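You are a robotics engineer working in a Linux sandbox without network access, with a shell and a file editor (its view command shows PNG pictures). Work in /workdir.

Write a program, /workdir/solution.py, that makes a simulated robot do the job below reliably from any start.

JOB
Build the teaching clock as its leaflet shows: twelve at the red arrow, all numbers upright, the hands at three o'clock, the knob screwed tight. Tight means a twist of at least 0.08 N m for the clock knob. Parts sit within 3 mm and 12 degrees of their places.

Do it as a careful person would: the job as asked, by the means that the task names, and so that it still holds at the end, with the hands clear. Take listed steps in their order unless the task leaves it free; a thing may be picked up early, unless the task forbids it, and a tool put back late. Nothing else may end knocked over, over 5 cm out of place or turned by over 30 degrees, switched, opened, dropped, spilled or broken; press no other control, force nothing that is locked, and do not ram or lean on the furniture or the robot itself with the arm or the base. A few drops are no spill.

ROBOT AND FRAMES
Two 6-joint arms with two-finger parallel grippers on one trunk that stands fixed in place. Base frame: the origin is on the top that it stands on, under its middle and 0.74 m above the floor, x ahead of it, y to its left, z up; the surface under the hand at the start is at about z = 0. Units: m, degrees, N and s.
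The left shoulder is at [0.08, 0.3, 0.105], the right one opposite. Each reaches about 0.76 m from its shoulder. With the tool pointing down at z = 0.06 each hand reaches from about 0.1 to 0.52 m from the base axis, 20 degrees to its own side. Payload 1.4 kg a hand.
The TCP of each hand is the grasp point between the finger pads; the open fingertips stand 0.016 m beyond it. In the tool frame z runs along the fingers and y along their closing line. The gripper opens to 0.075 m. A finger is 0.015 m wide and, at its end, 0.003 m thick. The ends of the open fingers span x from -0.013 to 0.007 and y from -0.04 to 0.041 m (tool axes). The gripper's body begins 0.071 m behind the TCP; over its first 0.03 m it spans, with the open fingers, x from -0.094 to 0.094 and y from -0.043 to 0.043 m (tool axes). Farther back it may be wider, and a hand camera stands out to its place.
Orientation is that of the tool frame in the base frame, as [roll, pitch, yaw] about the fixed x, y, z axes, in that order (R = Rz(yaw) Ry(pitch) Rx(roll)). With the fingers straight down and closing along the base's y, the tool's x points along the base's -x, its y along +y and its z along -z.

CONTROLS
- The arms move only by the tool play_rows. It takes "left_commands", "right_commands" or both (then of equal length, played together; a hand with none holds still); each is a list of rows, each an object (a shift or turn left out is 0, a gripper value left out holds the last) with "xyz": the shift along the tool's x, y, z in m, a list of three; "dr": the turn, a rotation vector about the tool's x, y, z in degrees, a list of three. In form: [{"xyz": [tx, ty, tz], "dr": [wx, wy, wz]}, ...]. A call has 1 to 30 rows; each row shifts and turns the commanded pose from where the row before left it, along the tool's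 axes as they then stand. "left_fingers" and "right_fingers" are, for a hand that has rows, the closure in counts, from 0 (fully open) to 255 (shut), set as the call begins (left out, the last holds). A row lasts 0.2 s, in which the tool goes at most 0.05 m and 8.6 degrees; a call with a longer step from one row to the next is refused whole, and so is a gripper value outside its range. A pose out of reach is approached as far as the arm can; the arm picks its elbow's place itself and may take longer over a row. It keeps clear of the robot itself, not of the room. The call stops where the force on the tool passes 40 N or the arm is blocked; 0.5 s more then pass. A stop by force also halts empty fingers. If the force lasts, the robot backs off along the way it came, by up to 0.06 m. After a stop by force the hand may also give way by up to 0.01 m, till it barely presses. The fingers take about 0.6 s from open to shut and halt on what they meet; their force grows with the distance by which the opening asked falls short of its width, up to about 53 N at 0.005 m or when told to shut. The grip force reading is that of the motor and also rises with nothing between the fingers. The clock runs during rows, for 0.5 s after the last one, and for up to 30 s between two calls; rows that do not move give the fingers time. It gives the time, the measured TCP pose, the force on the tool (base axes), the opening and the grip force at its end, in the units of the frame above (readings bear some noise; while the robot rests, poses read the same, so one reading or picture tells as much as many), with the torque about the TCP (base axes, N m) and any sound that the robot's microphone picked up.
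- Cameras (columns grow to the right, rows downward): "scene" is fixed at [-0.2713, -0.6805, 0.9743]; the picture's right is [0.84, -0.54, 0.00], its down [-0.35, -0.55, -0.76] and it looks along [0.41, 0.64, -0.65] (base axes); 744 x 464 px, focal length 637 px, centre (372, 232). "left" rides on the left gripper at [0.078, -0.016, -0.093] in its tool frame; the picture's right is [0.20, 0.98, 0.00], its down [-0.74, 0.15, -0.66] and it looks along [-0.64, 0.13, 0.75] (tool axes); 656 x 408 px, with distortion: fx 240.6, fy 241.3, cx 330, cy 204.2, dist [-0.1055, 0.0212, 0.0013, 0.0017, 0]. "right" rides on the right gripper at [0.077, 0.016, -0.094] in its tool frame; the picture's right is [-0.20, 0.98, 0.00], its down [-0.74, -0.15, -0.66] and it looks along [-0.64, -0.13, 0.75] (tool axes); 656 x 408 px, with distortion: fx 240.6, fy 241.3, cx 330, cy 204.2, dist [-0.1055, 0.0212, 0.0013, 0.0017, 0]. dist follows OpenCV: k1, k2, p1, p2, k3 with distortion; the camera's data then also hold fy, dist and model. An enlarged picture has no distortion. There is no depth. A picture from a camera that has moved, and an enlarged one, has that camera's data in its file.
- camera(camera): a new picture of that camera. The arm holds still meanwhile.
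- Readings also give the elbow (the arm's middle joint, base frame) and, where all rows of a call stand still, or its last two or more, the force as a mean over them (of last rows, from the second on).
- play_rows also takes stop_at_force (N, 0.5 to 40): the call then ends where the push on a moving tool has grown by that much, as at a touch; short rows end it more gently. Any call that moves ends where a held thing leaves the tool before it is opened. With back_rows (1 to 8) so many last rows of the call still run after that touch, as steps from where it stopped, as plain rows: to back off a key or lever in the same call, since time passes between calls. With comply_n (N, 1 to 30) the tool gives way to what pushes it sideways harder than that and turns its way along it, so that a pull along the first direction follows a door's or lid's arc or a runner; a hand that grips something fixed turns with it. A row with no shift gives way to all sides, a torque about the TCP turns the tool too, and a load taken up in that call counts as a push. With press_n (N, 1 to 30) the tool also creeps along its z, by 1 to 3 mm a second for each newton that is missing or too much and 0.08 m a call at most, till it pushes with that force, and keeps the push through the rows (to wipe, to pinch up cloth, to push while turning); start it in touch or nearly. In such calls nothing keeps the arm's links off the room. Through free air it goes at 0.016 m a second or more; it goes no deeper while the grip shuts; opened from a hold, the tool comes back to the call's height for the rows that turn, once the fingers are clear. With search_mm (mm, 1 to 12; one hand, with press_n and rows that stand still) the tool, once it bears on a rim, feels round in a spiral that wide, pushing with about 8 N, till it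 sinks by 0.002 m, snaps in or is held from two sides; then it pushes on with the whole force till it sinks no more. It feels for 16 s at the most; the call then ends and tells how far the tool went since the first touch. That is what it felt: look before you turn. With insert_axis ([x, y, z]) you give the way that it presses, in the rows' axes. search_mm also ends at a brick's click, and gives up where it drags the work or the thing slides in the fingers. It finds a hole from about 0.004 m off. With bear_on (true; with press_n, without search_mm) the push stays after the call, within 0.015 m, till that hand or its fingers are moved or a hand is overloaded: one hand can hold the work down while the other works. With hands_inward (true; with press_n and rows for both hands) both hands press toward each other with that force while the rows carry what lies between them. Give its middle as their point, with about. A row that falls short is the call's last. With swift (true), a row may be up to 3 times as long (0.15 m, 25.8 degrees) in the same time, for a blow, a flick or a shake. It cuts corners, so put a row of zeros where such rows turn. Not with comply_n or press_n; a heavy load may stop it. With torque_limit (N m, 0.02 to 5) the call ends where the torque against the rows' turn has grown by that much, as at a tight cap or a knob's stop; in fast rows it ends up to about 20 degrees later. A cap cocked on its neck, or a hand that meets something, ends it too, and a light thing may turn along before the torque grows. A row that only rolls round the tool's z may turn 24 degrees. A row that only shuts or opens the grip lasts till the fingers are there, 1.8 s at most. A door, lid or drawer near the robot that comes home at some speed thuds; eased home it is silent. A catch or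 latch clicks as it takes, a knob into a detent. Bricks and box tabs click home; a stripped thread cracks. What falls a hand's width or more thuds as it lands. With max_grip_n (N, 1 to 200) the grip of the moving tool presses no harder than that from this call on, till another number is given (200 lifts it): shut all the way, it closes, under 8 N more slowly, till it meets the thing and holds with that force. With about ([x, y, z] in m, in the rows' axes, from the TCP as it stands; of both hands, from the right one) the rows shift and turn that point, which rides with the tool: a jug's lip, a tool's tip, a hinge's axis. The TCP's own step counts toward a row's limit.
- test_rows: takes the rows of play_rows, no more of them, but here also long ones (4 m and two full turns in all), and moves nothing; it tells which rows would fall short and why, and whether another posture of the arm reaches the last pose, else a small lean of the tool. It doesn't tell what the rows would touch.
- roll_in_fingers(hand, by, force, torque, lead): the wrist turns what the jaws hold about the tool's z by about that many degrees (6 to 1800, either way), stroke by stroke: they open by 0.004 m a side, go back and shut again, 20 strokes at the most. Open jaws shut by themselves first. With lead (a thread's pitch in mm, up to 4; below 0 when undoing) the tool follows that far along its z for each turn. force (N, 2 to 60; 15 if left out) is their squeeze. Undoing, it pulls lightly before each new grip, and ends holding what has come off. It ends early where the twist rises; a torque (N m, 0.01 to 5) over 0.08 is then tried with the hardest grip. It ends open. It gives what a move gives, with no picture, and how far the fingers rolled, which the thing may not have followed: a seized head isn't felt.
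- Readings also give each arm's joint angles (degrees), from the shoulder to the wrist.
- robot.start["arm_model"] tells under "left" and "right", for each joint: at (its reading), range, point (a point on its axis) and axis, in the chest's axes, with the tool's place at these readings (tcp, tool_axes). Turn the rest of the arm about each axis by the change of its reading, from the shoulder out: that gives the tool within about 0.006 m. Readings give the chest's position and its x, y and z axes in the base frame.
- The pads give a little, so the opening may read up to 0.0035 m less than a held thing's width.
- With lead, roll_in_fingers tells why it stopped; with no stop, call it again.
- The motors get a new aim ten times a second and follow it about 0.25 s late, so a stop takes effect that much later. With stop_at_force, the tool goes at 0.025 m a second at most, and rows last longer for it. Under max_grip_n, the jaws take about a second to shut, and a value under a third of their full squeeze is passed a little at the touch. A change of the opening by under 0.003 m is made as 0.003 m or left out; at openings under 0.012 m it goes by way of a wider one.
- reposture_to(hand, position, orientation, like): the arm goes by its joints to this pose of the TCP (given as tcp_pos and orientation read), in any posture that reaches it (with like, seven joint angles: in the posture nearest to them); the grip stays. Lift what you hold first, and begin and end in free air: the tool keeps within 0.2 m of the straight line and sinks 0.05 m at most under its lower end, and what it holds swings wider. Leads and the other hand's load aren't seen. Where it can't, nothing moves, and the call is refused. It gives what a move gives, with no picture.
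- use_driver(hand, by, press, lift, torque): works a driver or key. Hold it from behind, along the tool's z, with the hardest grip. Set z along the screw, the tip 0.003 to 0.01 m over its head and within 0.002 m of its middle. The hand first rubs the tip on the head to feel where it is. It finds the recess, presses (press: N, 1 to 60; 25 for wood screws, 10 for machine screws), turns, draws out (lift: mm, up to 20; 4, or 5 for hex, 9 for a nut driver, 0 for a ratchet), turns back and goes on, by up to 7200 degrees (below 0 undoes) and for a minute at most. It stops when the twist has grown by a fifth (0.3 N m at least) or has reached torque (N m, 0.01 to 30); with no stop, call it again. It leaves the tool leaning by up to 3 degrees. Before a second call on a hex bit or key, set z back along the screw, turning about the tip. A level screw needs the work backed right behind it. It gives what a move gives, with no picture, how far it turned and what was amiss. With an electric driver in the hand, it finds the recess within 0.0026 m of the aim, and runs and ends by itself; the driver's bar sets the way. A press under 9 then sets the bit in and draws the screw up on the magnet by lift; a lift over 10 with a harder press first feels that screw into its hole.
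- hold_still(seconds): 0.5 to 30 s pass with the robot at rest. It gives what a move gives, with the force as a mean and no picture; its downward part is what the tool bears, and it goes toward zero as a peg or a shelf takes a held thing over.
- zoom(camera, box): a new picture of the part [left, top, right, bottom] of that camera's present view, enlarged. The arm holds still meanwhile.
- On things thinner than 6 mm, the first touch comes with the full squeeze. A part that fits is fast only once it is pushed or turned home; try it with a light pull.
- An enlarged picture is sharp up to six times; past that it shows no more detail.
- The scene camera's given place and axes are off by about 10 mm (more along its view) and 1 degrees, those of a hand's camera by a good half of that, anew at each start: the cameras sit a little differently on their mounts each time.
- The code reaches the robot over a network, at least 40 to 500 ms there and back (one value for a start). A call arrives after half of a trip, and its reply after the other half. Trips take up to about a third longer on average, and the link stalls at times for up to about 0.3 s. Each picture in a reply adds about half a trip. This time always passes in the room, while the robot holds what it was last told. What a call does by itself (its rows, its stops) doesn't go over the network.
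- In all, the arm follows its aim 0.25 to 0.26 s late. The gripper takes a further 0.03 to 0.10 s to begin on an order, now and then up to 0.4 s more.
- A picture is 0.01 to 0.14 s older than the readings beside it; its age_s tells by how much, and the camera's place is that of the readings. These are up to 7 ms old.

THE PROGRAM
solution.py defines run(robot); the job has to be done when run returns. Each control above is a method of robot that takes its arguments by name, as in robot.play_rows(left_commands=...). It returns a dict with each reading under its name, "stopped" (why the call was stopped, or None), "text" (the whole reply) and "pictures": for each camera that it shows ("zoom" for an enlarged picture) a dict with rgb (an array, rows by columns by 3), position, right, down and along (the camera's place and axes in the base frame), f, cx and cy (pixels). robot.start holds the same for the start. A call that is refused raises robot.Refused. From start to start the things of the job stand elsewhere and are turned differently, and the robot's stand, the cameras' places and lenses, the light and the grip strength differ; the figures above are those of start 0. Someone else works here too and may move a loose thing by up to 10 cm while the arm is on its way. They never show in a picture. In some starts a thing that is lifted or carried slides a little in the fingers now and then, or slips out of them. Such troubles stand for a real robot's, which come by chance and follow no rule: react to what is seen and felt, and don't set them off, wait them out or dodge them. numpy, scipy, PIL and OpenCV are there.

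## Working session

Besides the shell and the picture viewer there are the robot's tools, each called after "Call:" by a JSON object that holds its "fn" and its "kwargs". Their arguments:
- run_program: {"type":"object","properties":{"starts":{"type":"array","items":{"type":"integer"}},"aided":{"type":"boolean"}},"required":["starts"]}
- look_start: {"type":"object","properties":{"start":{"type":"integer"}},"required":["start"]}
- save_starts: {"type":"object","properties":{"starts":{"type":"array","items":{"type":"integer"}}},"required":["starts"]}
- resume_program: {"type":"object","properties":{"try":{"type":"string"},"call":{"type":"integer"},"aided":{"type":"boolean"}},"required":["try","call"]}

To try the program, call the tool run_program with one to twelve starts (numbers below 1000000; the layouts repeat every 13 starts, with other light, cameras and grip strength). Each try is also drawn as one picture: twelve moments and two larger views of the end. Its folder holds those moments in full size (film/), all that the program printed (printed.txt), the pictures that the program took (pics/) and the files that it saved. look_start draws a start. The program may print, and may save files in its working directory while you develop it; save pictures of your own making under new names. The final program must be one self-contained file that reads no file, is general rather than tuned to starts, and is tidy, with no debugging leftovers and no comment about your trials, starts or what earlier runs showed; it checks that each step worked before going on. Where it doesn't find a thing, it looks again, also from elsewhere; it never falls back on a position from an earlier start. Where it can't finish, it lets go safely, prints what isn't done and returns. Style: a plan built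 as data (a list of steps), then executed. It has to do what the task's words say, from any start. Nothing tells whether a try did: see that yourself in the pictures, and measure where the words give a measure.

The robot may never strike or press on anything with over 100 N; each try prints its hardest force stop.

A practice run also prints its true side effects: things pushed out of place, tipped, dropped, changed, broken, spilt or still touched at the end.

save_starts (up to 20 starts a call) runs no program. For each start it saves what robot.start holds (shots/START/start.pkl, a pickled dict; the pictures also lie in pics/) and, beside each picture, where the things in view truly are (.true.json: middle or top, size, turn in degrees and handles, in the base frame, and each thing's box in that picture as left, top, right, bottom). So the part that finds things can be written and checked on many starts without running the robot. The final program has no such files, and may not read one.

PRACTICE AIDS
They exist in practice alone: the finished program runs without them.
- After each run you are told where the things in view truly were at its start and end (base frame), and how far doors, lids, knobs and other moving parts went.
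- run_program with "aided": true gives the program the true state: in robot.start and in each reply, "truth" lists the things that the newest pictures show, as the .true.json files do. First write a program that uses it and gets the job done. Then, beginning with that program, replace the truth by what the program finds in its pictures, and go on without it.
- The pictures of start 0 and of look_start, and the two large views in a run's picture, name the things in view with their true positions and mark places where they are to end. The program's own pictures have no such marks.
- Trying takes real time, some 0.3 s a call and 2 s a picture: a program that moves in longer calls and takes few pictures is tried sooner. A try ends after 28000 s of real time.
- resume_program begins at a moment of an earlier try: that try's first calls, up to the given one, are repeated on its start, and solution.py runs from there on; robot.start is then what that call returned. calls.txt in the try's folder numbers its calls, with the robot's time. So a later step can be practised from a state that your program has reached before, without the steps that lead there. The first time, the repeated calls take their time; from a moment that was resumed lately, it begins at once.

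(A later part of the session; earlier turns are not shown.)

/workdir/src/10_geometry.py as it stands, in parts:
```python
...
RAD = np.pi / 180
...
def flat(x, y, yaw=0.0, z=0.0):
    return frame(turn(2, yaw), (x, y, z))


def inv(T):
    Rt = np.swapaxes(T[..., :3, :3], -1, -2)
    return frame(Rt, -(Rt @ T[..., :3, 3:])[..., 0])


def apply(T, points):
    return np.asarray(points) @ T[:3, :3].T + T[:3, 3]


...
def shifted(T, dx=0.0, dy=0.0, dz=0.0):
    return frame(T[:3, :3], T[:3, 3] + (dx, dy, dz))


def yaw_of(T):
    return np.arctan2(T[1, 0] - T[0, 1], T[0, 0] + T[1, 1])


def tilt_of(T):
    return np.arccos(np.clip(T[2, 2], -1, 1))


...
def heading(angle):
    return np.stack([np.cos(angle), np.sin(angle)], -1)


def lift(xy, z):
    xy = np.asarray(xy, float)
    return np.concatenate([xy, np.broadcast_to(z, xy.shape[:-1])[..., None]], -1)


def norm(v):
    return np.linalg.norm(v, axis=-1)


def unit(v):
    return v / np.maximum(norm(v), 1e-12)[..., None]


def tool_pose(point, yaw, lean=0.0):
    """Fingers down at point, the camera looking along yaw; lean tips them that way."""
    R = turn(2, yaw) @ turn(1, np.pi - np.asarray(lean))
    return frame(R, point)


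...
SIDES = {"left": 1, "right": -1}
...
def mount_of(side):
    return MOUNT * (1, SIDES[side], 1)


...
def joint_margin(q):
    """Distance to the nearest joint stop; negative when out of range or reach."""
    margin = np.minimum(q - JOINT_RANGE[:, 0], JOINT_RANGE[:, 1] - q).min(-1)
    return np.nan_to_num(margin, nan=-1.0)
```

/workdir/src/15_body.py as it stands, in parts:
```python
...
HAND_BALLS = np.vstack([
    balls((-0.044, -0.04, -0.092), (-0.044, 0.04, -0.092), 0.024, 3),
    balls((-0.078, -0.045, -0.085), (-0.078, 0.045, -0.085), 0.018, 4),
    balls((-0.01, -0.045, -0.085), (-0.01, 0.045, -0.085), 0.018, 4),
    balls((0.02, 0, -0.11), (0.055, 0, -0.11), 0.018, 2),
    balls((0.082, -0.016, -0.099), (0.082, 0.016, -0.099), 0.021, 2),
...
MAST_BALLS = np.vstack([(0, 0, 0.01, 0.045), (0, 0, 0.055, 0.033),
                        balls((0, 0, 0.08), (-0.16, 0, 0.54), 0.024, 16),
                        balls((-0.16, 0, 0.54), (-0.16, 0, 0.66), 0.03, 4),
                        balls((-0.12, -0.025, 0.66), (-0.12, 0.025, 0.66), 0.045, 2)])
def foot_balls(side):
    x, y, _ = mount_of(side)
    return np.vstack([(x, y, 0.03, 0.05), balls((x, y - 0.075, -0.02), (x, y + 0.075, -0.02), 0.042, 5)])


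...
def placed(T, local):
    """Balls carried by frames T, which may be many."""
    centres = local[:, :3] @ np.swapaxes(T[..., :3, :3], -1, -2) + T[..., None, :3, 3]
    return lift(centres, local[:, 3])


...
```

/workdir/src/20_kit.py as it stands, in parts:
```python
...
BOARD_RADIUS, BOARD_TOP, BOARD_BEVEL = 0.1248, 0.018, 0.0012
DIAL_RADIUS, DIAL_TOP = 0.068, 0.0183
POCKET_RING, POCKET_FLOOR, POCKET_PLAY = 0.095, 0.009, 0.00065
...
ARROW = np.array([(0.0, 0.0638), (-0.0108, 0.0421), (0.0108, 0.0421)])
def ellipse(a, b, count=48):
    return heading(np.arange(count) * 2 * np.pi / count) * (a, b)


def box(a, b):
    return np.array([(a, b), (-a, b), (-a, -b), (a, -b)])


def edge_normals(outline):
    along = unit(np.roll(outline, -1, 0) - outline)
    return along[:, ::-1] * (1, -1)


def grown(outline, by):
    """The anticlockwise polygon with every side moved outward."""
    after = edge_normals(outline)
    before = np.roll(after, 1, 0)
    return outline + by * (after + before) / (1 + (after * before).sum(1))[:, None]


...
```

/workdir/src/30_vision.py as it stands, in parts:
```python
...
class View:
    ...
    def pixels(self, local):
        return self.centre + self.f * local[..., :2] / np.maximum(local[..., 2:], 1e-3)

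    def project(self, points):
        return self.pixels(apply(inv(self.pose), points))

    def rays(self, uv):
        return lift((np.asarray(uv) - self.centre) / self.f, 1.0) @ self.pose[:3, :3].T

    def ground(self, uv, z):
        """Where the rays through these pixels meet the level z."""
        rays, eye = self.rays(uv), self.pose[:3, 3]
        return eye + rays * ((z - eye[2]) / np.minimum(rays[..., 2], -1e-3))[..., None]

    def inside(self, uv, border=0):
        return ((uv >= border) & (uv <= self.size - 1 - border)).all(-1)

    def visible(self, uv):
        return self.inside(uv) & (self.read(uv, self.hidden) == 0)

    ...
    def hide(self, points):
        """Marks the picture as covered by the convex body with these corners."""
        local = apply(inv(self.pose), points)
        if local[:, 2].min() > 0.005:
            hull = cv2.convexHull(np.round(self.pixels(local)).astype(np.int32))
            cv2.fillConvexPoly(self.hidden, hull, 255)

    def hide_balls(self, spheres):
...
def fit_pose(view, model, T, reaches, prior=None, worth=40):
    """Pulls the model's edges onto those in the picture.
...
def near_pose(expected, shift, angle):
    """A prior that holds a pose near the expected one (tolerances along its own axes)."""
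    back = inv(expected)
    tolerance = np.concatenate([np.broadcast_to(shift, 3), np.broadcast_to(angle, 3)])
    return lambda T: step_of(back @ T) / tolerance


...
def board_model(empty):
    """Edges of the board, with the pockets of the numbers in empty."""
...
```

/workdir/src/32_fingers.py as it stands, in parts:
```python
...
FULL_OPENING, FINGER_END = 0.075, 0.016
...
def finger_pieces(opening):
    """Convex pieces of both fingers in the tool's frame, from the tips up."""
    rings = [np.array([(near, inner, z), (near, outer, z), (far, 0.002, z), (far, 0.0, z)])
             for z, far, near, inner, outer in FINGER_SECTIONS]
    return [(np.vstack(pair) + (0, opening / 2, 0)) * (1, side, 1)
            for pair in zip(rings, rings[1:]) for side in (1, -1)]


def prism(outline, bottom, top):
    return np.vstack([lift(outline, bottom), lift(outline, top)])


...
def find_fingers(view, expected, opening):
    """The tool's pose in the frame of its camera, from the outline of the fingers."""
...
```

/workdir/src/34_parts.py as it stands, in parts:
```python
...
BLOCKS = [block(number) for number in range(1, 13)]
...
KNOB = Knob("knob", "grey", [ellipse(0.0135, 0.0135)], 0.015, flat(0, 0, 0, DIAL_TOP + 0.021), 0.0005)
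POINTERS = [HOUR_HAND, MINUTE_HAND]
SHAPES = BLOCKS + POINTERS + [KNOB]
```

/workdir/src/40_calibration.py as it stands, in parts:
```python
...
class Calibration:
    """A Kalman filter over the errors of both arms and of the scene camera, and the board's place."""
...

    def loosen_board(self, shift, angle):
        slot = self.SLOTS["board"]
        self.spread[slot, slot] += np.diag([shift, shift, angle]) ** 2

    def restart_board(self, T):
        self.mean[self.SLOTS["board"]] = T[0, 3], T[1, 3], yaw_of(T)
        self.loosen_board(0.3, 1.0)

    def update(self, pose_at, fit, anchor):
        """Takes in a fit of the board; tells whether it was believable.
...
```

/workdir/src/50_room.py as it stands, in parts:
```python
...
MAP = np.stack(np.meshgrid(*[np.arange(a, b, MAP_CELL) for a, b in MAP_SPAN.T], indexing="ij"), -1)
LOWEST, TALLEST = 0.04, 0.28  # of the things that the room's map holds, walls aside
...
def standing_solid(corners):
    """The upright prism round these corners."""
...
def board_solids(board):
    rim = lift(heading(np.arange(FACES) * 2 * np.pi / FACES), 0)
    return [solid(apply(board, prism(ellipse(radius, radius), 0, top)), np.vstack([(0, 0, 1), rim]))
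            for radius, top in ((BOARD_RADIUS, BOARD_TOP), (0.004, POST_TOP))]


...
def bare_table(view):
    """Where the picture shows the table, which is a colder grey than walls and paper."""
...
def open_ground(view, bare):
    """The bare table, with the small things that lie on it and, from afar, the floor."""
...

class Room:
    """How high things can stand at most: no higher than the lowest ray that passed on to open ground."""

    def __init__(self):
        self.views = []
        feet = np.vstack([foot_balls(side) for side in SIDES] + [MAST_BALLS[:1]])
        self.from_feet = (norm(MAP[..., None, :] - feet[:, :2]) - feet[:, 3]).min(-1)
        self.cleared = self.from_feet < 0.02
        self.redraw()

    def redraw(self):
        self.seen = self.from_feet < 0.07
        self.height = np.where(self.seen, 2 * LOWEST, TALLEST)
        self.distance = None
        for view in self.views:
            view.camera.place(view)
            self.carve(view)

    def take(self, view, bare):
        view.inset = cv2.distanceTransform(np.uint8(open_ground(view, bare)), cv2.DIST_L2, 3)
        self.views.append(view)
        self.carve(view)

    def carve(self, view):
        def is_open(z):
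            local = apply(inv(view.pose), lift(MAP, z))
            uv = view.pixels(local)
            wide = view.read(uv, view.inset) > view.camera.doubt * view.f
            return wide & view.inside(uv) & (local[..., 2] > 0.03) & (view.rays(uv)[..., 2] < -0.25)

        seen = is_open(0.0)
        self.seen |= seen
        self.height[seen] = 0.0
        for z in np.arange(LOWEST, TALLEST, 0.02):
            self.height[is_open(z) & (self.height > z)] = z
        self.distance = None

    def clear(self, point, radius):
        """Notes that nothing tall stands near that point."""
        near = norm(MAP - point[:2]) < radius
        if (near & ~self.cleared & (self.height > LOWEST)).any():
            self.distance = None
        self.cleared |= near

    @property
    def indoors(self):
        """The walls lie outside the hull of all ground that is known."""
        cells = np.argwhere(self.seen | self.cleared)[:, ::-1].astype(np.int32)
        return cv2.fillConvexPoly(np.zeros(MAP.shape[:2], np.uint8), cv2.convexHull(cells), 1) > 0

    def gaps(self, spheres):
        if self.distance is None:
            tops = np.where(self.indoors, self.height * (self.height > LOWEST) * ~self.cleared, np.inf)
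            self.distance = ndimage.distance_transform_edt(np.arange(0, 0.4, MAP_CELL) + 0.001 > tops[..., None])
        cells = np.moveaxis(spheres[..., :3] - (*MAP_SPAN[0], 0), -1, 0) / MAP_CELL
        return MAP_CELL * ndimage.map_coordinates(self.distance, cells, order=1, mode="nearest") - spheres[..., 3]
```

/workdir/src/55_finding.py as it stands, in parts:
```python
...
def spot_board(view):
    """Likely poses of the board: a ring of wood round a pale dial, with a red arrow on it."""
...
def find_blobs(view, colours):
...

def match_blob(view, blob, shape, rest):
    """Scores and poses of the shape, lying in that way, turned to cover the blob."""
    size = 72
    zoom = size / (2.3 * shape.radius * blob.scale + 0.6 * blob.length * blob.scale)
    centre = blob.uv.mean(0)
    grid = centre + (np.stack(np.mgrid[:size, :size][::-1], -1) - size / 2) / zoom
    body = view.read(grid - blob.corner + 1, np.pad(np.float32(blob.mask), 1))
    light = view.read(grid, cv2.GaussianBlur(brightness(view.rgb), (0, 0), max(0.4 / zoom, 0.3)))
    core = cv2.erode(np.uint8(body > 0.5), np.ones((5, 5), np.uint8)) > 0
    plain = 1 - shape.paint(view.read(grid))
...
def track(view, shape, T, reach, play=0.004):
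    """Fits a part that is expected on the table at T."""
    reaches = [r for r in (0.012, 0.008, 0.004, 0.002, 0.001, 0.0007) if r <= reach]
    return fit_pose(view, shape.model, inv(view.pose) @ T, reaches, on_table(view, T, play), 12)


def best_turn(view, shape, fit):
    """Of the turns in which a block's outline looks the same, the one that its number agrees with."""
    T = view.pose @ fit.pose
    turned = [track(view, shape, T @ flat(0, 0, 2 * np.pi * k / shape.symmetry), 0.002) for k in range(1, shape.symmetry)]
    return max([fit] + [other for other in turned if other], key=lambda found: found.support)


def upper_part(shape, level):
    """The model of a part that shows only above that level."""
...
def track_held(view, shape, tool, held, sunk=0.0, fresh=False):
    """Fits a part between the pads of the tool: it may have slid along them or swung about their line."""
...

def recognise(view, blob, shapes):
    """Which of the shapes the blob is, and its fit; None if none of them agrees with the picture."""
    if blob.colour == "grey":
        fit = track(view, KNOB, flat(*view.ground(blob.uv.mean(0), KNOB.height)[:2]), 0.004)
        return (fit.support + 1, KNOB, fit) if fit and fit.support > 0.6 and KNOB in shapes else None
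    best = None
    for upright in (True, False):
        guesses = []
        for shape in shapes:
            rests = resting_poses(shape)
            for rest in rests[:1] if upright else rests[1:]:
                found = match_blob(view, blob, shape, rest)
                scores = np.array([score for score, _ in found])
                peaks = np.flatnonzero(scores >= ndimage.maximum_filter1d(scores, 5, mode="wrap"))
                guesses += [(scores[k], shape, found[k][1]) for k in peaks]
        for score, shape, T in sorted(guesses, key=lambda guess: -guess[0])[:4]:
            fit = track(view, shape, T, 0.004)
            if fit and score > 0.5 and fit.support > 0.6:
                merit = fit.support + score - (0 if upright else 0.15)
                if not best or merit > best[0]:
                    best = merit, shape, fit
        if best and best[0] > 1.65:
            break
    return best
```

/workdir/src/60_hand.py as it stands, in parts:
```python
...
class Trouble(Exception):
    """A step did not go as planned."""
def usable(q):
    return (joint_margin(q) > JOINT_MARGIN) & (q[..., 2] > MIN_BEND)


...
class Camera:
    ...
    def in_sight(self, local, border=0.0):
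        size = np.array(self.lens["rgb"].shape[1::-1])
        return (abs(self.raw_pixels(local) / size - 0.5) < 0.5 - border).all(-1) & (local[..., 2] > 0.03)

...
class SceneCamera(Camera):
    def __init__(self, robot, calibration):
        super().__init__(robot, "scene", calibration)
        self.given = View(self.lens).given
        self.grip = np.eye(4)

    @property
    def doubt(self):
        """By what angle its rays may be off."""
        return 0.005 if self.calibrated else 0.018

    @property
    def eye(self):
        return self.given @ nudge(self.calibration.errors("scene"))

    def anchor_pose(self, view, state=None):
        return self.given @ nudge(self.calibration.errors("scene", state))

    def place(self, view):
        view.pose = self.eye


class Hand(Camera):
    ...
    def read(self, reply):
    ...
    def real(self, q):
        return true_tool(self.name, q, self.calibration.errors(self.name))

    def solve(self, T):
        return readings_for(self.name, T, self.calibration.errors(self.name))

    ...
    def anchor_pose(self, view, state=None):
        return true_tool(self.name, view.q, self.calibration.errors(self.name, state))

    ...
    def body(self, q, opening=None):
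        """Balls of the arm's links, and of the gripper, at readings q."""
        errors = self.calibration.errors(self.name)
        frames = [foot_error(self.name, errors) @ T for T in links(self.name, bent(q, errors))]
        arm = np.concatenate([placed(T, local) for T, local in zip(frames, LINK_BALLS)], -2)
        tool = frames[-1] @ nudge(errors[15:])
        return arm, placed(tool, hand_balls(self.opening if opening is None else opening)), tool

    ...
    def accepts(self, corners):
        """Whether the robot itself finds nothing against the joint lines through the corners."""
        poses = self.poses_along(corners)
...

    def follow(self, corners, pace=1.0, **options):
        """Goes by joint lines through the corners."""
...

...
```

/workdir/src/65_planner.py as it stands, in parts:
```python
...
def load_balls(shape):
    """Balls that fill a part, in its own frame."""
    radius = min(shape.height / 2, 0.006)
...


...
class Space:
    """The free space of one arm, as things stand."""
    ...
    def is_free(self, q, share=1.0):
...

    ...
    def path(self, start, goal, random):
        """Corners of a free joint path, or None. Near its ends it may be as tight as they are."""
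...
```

```bash
cd /workdir; cat > src/70_grips.py <<'E'


# ---------------------------------------------------------------------------
# Ways to hold a part
# ---------------------------------------------------------------------------

PAD = np.array([-0.003, 0.0, 0.011])
TIP_CORNERS = np.array([(0.0032, 0, FINGER_END), (-0.0083, 0, FINGER_END), (-0.0285, 0, -0.01)])
LEANS = RAD * np.array([0, 10, -10, 20, -20, 28, -30, 35, 42, -42])
HOVER = 0.035
GRIP_PLAY, RELEASE_PLAY = 0.016, 0.007


class Grip:
    """A pose of the tool in a part's frame, the width that it closes on, and how much it is disliked."""

    def __init__(self, pose, width, cost):
        self.pose, self.width, self.cost = pose, width, cost


def is_upright(T):
    return tilt_of(T) < 20 * RAD


def levelled(T):
    return flat(T[0, 3], T[1, 3], yaw_of(T), T[2, 3]) if is_upright(T) else T


def closing_lines(shape):
    """Directions across the part along which the fingers can close, each with its cost."""
    outline = shape.outlines[0]
    if shape in POINTERS:
        return [(angle * RAD, abs(angle) / 20) for angle in (-8, 0, 8)]
    if shape.is_round:
        return [(angle * RAD, 0.0) for angle in range(0, 180, 15)]
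    if len(outline) > 8:
        return [(np.pi / 2, 0.0), (0.0, 0.8)]
    return [(np.arctan2(y, x), 0.0) for x, y in edge_normals(outline)[:len(outline) // 2]]


def grip_at(point, yaw, lean, lowest, pad=PAD):
    """The tool's pose with its pads over point and the fingers' ends at the height lowest."""
    T = tool_pose((0, 0, 0), yaw, lean)
    return shifted(T, *(point - apply(T, pad)[:2]), lowest - apply(T, TIP_CORNERS)[:, 2].min())


def knob_grip(lean):
    return grip_at(np.zeros(2), 0.0, lean, 0.0045, PAD * (0, 1, 1))


def grips_of(shape, T=np.eye(4)):
    """Ways to take a part that rests at T."""
    heights = apply(T, shape.corners)[:, 2]
    if not is_upright(T):
        point, lowest = apply(T, shape.middle)[:2], heights.min() + max(np.ptp(heights) / 2 - 0.006, 0.001)
    else:
        point, lowest = T[:2, 3], T[2, 3] + (0.012 if shape in BLOCKS else 0.001)
    found = []
    for angle, cost in closing_lines(shape):
        x, y, z = T[:3, :2] @ heading(angle)
        width = np.ptp(shape.outlines[0] @ heading(angle))
        for side in (np.pi / 2, -np.pi / 2) if abs(z) < 0.25 else ():
            for lean in LEANS:
                if shape is KNOB and is_upright(T):
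                    pose = flat(0, 0, angle + side) @ knob_grip(lean)
                else:
                    pose = inv(T) @ grip_at(point, np.arctan2(y, x) + side, lean, lowest)
                found.append(Grip(pose, width, cost + (lean / (22 * RAD)) ** 2 + 4 * abs(z)))
    return found


def best_leans(held):
    """The leans of the tool in the order in which they leave the held part upright, with its tilts."""
    tilts = np.arccos(np.clip((tool_pose(np.zeros(3), 0.0, LEANS) @ held)[:, 2, 2], -1, 1))
    order = np.argsort(tilts)
    return LEANS[order], tilts[order]


def posture_cost(space, poses, shunned=()):
    """How awkward it is to work at each of these tool poses from above; infinite where it can't be done."""
    q = space.hand.solve(poses)
    above = space.hand.solve(flat(0, 0, 0, HOVER) @ poses)
    cost = np.full(len(poses), np.inf)
    good = usable(q) & usable(above) & (abs(q - above).max(-1) < 0.7)
    if good.any():
        q, above = q[good], above[good]
        gap = np.minimum(space.gaps(q, ignore_other=True), space.gaps(above, ignore_other=True))
        least, ample = np.array([0.006, 0.005, 0.0005, -0.004]), np.array([0.04, 0.03, 0.005, -0.002])
        tight = np.clip((ample - gap) / (ample - least), 0, None)
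        cramped = np.clip(1 - np.minimum(joint_margin(q), joint_margin(above)) / (12 * RAD), 0, 1)
        stretched = np.clip((55 * RAD - above[:, 2]) / (25 * RAD), 0, 1.5)
        tried = sum(4 * np.exp(-(norm(q - failed) / 0.2) ** 2) for side, failed in shunned if side == space.hand.name)
        cost[good] = np.where((tight < 1).all(-1), tight ** 2 @ (4, 3, 2, 1) + cramped + stretched + tried, np.inf)
    return cost
E
python - <<'E'
p='/workdir/src/50_room.py'; s=open(p).read()
a=s.index('class Room:'); b=s.index('    def clear(self')
s=s[:a]+'''class Room:
    """How high things can stand at most: no higher than the lowest ray that passed on to open ground."""

    def __init__(self, bodies):
        """bodies are the balls of the arms at the start, where nothing else can be."""
        self.views = []
        feet = np.vstack([foot_balls(side) for side in SIDES] + [MAST_BALLS[:1]])
        from_feet = (norm(MAP[..., None, :] - feet[:, :2]) - feet[:, 3]).min(-1)
        under = norm(MAP[..., None, :] - bodies[:, :2]) < bodies[:, 3]
        self.cleared = from_feet < 0.02
        self.known = (from_feet < 0.07) | under.any(-1)
        self.ceiling = np.where(under, bodies[:, 2] - bodies[:, 3], TALLEST).min(-1).clip(LOWEST, TALLEST)
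        self.ceiling[from_feet < 0.07] = 2 * LOWEST
        self.redraw()

    def redraw(self):
        self.seen, self.height, self.table = self.known.copy(), self.ceiling.copy(), np.zeros(MAP.shape[:2], bool)
        self.distance = None
        for view in self.views:
            view.camera.place(view)
            self.carve(view)

    def take(self, view):
        view.bare = bare_table(view)
        view.inset = cv2.distanceTransform(np.uint8(open_ground(view, view.bare)), cv2.DIST_L2, 3)
        self.views.append(view)
        self.carve(view)

    def carve(self, view):
        def is_open(z):
            local = apply(inv(view.pose), lift(MAP, z))
            uv = view.pixels(local)
            wide = view.read(uv, view.inset) > view.camera.doubt * view.f
            return wide & view.inside(uv) & (local[..., 2] > 0.03) & (view.rays(uv)[..., 2] < -0.25)

        seen = is_open(0.0)
        self.seen |= seen
        self.table |= seen & (view.read(view.project(lift(MAP, 0.0)), np.uint8(view.bare)) > 0)
        self.height[seen] = 0.0
        for z in np.arange(LOWEST, TALLEST, 0.02):
            self.height[is_open(z) & (self.height > z)] = z
        self.distance = None

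'''+s[b:]
open(p,'w').write(s)
E
cat > src/80_job.py <<'E'


# ---------------------------------------------------------------------------
# The work place: what is known of it, and moving about in it
# ---------------------------------------------------------------------------

def cube(centre, half):
    return centre + prism(box(half, half), -half / 2, half / 2)


class Workshop:
    def __init__(self, robot):
        self.robot = robot
        self.random = np.random.default_rng(0)
        self.calibration = Calibration()
        self.hands = [Hand(robot, side, self.calibration) for side in SIDES]
        self.scene = SceneCamera(robot, self.calibration)
        self.room = Room(np.vstack([part for hand in self.hands for part in hand.body(hand.q)[:2]]))
        self.board_known = False
        self.loose = {}  # the poses of the parts that lie about
        self.last_seen = {}  # where parts got lost
        self.strangers = []  # colours and places of small things that were not recognised
        self.seated = []
        self.shunned = []  # postures in which something went wrong

    @property
    def board(self):
        return self.calibration.board

    def other(self, hand):
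        return self.hands[hand is self.hands[0]]

    def places(self):
        return {**self.loose, **{shape: self.board @ shape.seat for shape in self.seated}}

    def lose(self, shape, point):
        self.last_seen[shape] = np.array(point[:2])
        self.loose.pop(shape, None)
        if shape in self.seated:
            self.seated.remove(shape)

    def solids(self, without=()):
        found = board_solids(self.board) if self.board_known else []
        found += [standing_solid(apply(T, piece)) for shape, T in self.places().items() if shape not in without
                  for piece in shape.pieces]
        return found + [standing_solid(point + prism(ellipse(0.018, 0.018, 8), -0.012, 0.013))
                        for _, point in self.strangers]

    def space(self, hand, opening=None, without=(), carrying=True):
        load = placed(hand.load[1], load_balls(hand.load[0])) if hand.load and carrying else None
        return Space(hand, self.other(hand), self.room, self.solids(without), opening, load)

    def travel(self, hand, q, opening=None, onward=None):
        """Takes the arm to the posture q; the way on from there to the posture onward has to be open too."""
        space = self.space(hand, max(hand.opening, opening or 0))
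        corners = space.path(hand.q, q, self.random)
        ends = np.array([q] if onward is None else [q, onward])
        if corners is not None and space.gaps(ends)[:, 1].min() < 0.03 and not hand.accepts([*corners, *ends[1:]]):
            corners = None
        stopped = "no free way" if corners is None else hand.follow(corners, opening=opening)
        if stopped:
            self.shunned.append((hand.name, ends[-1]))
            raise Trouble(f"the {hand.name} arm does not get there: {stopped}")

    def park(self, hand):
        """Folds the arm up, turned away from the other one if there is room."""
        if hand.parked:
            return
        turrets = np.array([-60, -45, -75, -30, -15, 0, -90, 15, 30, 45])
        q = RAD * np.array([(turret, *folded, 90, 0) for folded in ((-12, 105, 75), (-25, 85, 80)) for turret in turrets])
        gap = np.minimum(self.space(hand).gaps(q)[:, :2], 0.07).min(1)
        best = q[np.argmax(gap - 0.001 * np.arange(len(q)))]
        if abs(hand.q - best).max() > 5 * RAD:
            self.travel(hand, best)
        hand.parked = True

    def go(self, hand, q, opening=None, onward=None):
        """Travels, with the other arm out of the way."""
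        self.park(self.other(hand))
        self.travel(hand, q, opening, onward)

    def cover(self, view):
        """Marks everything in the view that the robot covers as hidden."""
        view.hide_balls(MAST_BALLS)
        for hand in self.hands:
            arm, grip, tool = hand.body(hand.q)
            view.hide_balls(np.vstack([arm, foot_balls(hand.name)]))
            if hand is view.camera:
                for piece in finger_pieces(hand.opening):
                    view.hide(apply(tool, piece))
                view.hide_balls(grip[:len(HAND_BALLS) - 4])
            else:
                view.hide_balls(grip)
        view.hidden = cv2.dilate(view.hidden, np.ones((5, 5), np.uint8))
        return view

    def snap(self, camera, points=None):
        return self.cover(camera.snap(points))

    def look(self, camera):
        """A whole picture, which also adds to the map of the room."""
        view = self.snap(camera)
        self.room.take(view)
        return view

    def without(self, view, shapes):
        """The view with these parts, where they are thought to be, marked as hidden too."""
        masked = copy.copy(view)
        masked.hidden, masked.slope_maps = view.hidden.copy(), {}
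        places = self.places()
        places.update({hand.load[0]: hand.pose @ hand.load[1] for hand in self.hands if hand.load})
        for shape in shapes:
            for piece in shape.pieces if shape in places else []:
                masked.hide(apply(places[shape], piece + 0.001 * unit(piece - piece.mean(0))))
        return masked

    def random_postures(self, hand, turret, count):
        """Postures in which the hand is off the table and points downward, with the poses of its camera."""
        low, high = (turret - 0.9, -0.6, 0.6, 0.0, 0.8, -1.9), (turret + 0.9, 1.3, 2.5, 1.47, 2.35, 1.9)
        q = self.random.uniform(low, high, (count, 6))
        tool = hand.real(q)
        keep = usable(q) & (tool[:, 2, 2] < -0.5) & (tool[:, 2, 3] > 0.1)
        return q[keep], tool[keep] @ inv(hand.grip)

    def best_free(self, hand, q, cost):
        """Those of the cheaper postures that are free, the best first, with their costs."""
        order = np.argsort(cost)[:600]
        order = order[self.space(hand, FULL_OPENING).is_free(q[order], 1.2)] if len(order) else order
        return q[order], cost[order]

    def viewpoints(self, hand, points, distance):
        """Free postures from which the hand's camera sees the points from about that far."""
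        middle = points.mean(0)
        q, eye = self.random_postures(hand, hand.turret_toward(middle), 16000)
        local = np.einsum("nij,pj->npi", inv(eye), lift(points, 1.0))[..., :3]
        ray = middle - eye[:, :3, 3]
        centre = local.mean(1)
        cost = 3 * abs(np.log(norm(ray) / distance)) + 6 * (1 + unit(ray)[:, 2]) \
            + 4 * np.maximum(centre[:, 1] / norm(centre) + 0.2, 0) + 3 * (1 - hand.in_sight(local, 0.03).mean(1))
        shown = hand.in_sight(centre, 0.1)
        return self.best_free(hand, q[shown], cost[shown])

    def watch(self, points, distance):
        """Brings the better placed hand to where it sees the points, and gives that hand."""
        options = [(cost[0] + hand.parked, hand, q[0]) for hand in self.hands
                   for q, cost in [self.viewpoints(hand, points, distance)] if len(q) and hand.calibrated]
        if not options:
            raise Trouble("no hand can look there")
        _, hand, q = min(options, key=lambda option: option[0])
        self.go(hand, q, None if hand.load else FULL_OPENING)
        return hand

    def scout(self, wanted):
        """Brings a hand to where it overlooks most of the wanted ground, and gives that hand."""
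        cells = self.random.choice(wanted.size, 150, p=wanted.ravel() / wanted.sum())
        points = lift(MAP.reshape(-1, 2)[cells], 0.0)
        options = []
        for hand in self.hands:
            q, eye = self.random_postures(hand, hand.turret_toward(points[0]), 4000)
            ray = points - eye[:, None, :3, 3]
            local = ray @ eye[:, :3, :3]
            shown = hand.in_sight(local, 0.08) & (local[..., 1] < 0.1 * local[..., 2]) & (norm(ray) < 0.6)
            q, cost = self.best_free(hand, q, -(shown * np.clip(-unit(ray)[..., 2] - 0.35, 0, 0.4)).mean(1))
            options += [(cost[0] * (0.8 if hand.parked else 1), hand, q[0])] if len(q) else []
        if not options:
            raise Trouble("no hand can look round")
        _, hand, q = min(options, key=lambda option: option[0])
        self.go(hand, q, None if hand.load else FULL_OPENING)
        return hand

    def lookouts(self, wanted, count):
        """Pictures of the wanted ground: by a hand that is out already, from afar, then by scouting."""
        cameras = [hand for hand in self.hands if not hand.parked] + [self.scene]
        for number in range(count):
            if number < len(cameras):
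                camera = cameras[number]
                for hand in self.hands if camera is self.scene else []:
                    self.park(hand)
            else:
                camera = self.scout(wanted * np.where(self.room.table, 1, np.where(self.room.seen, 0.02, 0.4)))
            view = self.look(camera)
            yield view
            local = apply(inv(view.pose), lift(MAP, 0.0))
            shown = view.visible(view.pixels(local)) & (local[..., 2] > 0.03) & (norm(local) < view.f / 300)
            wanted = wanted * np.where(shown, 0.25 if camera is self.scene else 0.08, 1)
E
cat > src/82_survey.py <<'E'


# ---------------------------------------------------------------------------
# Finding out where things are
# ---------------------------------------------------------------------------

def around(point, spread):
    """Weights on the map that fall off with the distance from the point."""
    return np.exp(-(norm(MAP - point[:2]) / spread) ** 4) + 1e-6


class Surveyor(Workshop):
    def wake(self):
        """Takes a first look from where the cameras are, then lifts the arms and folds them up."""
        if not self.room.views:
            for camera in [self.scene, *self.hands]:
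                self.look(camera)
            for hand in self.hands:
                stopped = hand.follow([hand.q, hand.q - (0, 30 * RAD, 0, 0, 0, 0)], 0.8)
                if stopped:
                    raise Trouble(f"the {hand.name} arm was stopped: {stopped}")
            self.look(self.scene)
        for hand in self.hands:
            self.park(hand)

    def fit_board(self, view, guess, reach):
        reaches = [r for r in (0.025, 0.015, 0.01, 0.006, 0.004, 0.002, 0.001, 0.0007) if r <= reach]
        empty = [number for number, shape in enumerate(BLOCKS, 1) if shape not in self.seated]
        T = inv(view.pose) @ guess
        prior = near_pose(T, 0.01 + reach, 2 * RAD + 2 * reach)
        fit = fit_pose(self.without(view, SHAPES), board_model(empty), T, reaches, prior)
        return fit if fit and fit.support > 0.55 and fit.count > 40 else None

    def see_board(self, view, guesses=()):
        """Locates the board in the view and learns from it; gives its fit, or None."""
        fit = self.fit_board(view, self.board, 0.004) if self.board_known else None
        if not fit:
            guesses = [*guesses, *spot_board(view)] + [self.board] * self.board_known
            fits = [self.fit_board(view, guess, 0.025) for guess in guesses]
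            fits = [self.fit_board(view, view.pose @ rough.pose @ flat(0, 0, hours * np.pi / 6), 0.002)
                    for rough in fits if rough for hours in range(12)]
            fit = max(filter(None, fits), key=lambda found: found.support, default=None)
        if fit:
            camera = view.camera
            if not self.board_known:
                self.calibration.restart_board(view.pose @ fit.pose)
            if not self.calibration.take(lambda state: camera.anchor_pose(view, state), fit, camera.grip):
                return None
            self.board_known = True
            camera.place(view)
            self.room.clear(self.board[:3, 3], BOARD_RADIUS + 0.01)
        return fit

    def find_board(self):
        wanted = around(self.board[:3, 3], 0.2) if self.board_known else around(np.array([0.35, 0.1]), 0.45)
        for view in self.lookouts(wanted, 8):
            for guess in spot_board(view):
                if view.camera in self.hands and not self.learn_fingers(view.camera):
                    continue
                if self.see_board(self.snap(view.camera, cube(guess[:3, 3], 0.14)), [guess]):
                    return
        raise Trouble("the board is not found")

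    def learn_fingers(self, hand):
        """Finds out, once, where the fingers are in front of the hand's camera."""
        if not hand.fingers_known:
            view = hand.snap(apply(hand.pose, prism(box(0.03, 0.065), -0.03, 0.03)))
            fit = find_fingers(view, inv(hand.mount), hand.opening)
            if fit and fit.support > 0.8:
                hand.grip, hand.fingers_known = fit.pose, True
        return hand.fingers_known

    def calibrate(self, hand):
        """Looks at the board from several sides, to learn where the hand truly is."""
        visited, good = [], 0
        for distance in (0.3, 0.25, 0.2, 0.17, 0.2, 0.25, 0.3, 0.2):
            q, cost = self.viewpoints(hand, apply(self.board, lift(ellipse(0.09, 0.09, 8), BOARD_TOP)), distance)
            for earlier in visited:
                cost = cost + 2.5 * np.exp(-(norm((q - earlier) * (1, 1, 1, 1.5, 1.5, 0.6)) / 0.7) ** 2)
            if len(q):
                self.go(hand, q[cost.argmin()], FULL_OPENING)
                visited.append(hand.q)
                good += bool(self.learn_fingers(hand) and self.see_board(self.snap(hand, cube(self.board[:3, 3], 0.13))))
                if good >= 2 and not hand.calibrated:
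                    hand.calibrated = True
                    self.scene.calibrated = self.calibration.knows_scene()
                    self.room.redraw()
                if good in (1, 2, 3):
                    self.look(hand)
            if good == 5:
                break
        if not hand.calibrated:
            self.find_board()
            raise Trouble(f"the {hand.name} camera does not see the board")
        self.room.redraw()

    def level_at(self, point):
        return BOARD_TOP if norm(point[:2] - self.board[:2, 3]) < BOARD_RADIUS else 0.0

    def note(self, shape, T):
        """Notes a part's pose, and forgets what else was thought to be there."""
        point = apply(T, shape.middle)
        for other, pose in list(self.loose.items()):
            if other is not shape and norm(apply(pose, other.middle) - point) < 0.017:
                self.lose(other, point)
        self.strangers = [(colour, place) for colour, place in self.strangers if norm(place - point) > 0.025]
        self.loose[shape] = T
        self.room.clear(point, shape.radius + 0.025)

    def unexplained(self, view, colours):
        """Patches of paint on the table or the board that belong to no part whose place is known."""
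        masked = self.without(view, self.seated + [hand.load[0] for hand in self.hands if hand.load])
        masked.hide(apply(self.board, lift(grown(ARROW, 0.002), DIAL_TOP)))
        bare = bare_table(view)
        for blob in find_blobs(masked, colours):
            known = [view.project(apply(T, shape.middle)) for shape, T in self.loose.items() if shape.colour == blob.colour]
            if any(norm(uv - blob.uv.mean(0)) < 0.018 * blob.scale for uv in known):
                continue
            ring = blob.uv.mean(0) + heading(np.arange(24) * 15 * RAD) * (0.5 * blob.length + 0.012) * blob.scale
            ring = ring[view.visible(ring)]
            if self.level_at(blob.middle) or (len(ring) > 5 and view.read(ring, np.float32(bare)).mean() > 0.3):
                yield blob

    def identify(self, view, colours, enlarge=True):
        """Recognises the parts in the view that are not accounted for."""
        for blob in list(self.unexplained(view, colours)):
            free = [shape for shape in SHAPES if shape.colour == blob.colour and shape not in self.seated
                    and not any(hand.load and hand.load[0] is shape for hand in self.hands)]
            if not free or norm(blob.middle - self.board[:3, 3]) > 0.65:
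                continue
            close, patch = view, blob
            if enlarge:
                close = self.snap(view.camera, cube(blob.middle, 0.02 + 0.6 * blob.length))
                patches = find_blobs(self.without(close, self.seated), [blob.colour])
                patch = min(patches, key=lambda other: norm(other.middle - blob.middle), default=None)
            best = patch and recognise(close, patch, free, self.level_at(blob.middle))
            if best and (best[1] not in self.loose or best[0] > 1.6):
                self.note(best[1], close.pose @ best[2].pose)
            elif patch and patch.whole and all(norm(place - blob.middle) > 0.025 for _, place in self.strangers):
                self.strangers.append((blob.colour, blob.middle))

    def search(self, shapes, count):
        """Looks round until all these parts are found, or that many pictures are spent."""
        def missing():
            return [shape for shape in shapes if shape not in self.loose and shape not in self.seated]

        wanted = 0.1 * around(self.board[:3, 3], 0.48)
        for shape in missing():
            wanted = wanted + (around(self.last_seen[shape], 0.13) if shape in self.last_seen else 0)
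        for view in self.lookouts(wanted, count) if missing() else []:
            self.identify(view, sorted({shape.colour for shape in SHAPES if shape not in self.seated}))
            if not missing():
                return
        for colour, place in list(self.strangers):
            if any(shape.colour == colour for shape in missing()):
                self.identify(self.look(self.watch(cube(place, 0.03), 0.2)), [colour])

    def see_part(self, view, shape):
        """Locates a loose part in the view, near where it was; tells whether that worked."""
        point = apply(self.loose[shape], shape.middle)
        others = self.without(view, [s for s in SHAPES if s is not shape and s.colour == shape.colour])
        fit = track(others, shape, self.loose[shape], 0.008)
        fit = fit and best_turn(others, shape, fit)
        if fit and fit.support > (0.6 if shape is KNOB else 0.8):
            self.note(shape, view.pose @ fit.pose)
        else:
            self.lose(shape, point)
            self.identify(view, [shape.colour], enlarge=False)
        return shape in self.loose

    def see_load(self, view, hand, sunk=0.0, fresh=False):
        """Locates the part between the fingers, whose lowest sunk metres may be hidden."""
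        shape, held = hand.load
        others = self.without(view, [s for s in self.seated if s.colour == shape.colour and s in BLOCKS])
        fit = track_held(others if shape in POINTERS else view, shape, hand.grip, held, sunk, fresh)
        if fit:
            hand.load = shape, inv(hand.grip) @ fit.pose
        return fit

    def see_seated(self, view, shape, board):
        """The pose of a part in the frame of its seat, or None if it is not seen near there."""
        T = board.pose @ shape.seat
        model = upper_part(shape, BOARD_TOP - POCKET_FLOOR if shape in BLOCKS else 0)
        others = self.without(view, [s for s in self.seated if s is not shape and s.colour == shape.colour])
        prior = near_pose(T, 0.002, np.array([2, 2, 10]) * RAD)
        fit = fit_pose(others, model, T, [0.002, 0.001, 0.0007], prior, 12)
        return inv(T) @ fit.pose if fit and fit.support > 0.5 else None
E
python - <<'E'
p='/workdir/src/60_hand.py'; s=open(p).read()
s=s.replace('''    @property
    def pose(self):
        return self.real(self.q)
''','''    def turret_toward(self, point):
        x, y, _ = point - mount_of(self.name)
        return -SIDES[self.name] * np.arctan2(y, x)

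    @property
    def pose(self):
        return self.real(self.q)
''')
open(p,'w').write(s)
p='/workdir/src/40_calibration.py'; s=open(p).read()
s=s.replace('''    def loosen_board(''','''    def knows_scene(self):
        return np.diag(self.spread)[self.SLOTS["scene"]][3:].max() < (0.5 * RAD) ** 2

    def loosen_board(''')
open(p,'w').write(s)
p='/workdir/src/55_finding.py'; s=open(p).read()
s=s.replace('''def match_blob(view, blob, shape, rest):
    """Scores and poses of the shape, lying in that way, turned to cover the blob."""''','''def match_blob(view, blob, shape, rest):
    """Scores and poses of the shape, resting in that way, turned to cover the blob."""''')
s=s.replace('''def recognise(view, blob, shapes):
    """Which of the shapes the blob is, and its fit; None if none of them agrees with the picture."""
    if blob.colour == "grey":
        fit = track(view, KNOB, flat(*view.ground(blob.uv.mean(0), KNOB.height)[:2]), 0.004)''','''def recognise(view, blob, shapes, level=0.0):
    """How surely the blob is which of the shapes, with its fit; None if none agrees with the picture."""
    if blob.colour == "grey":
        fit = track(view, KNOB, flat(*view.ground(blob.uv.mean(0), level + KNOB.height)[:2], 0, level), 0.004)''')
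s=s.replace("found = match_blob(view, blob, shape, rest)","found = match_blob(view, blob, shape, shifted(rest, dz=level))")
open(p,'w').write(s)
E
```

```text
(no output)
```

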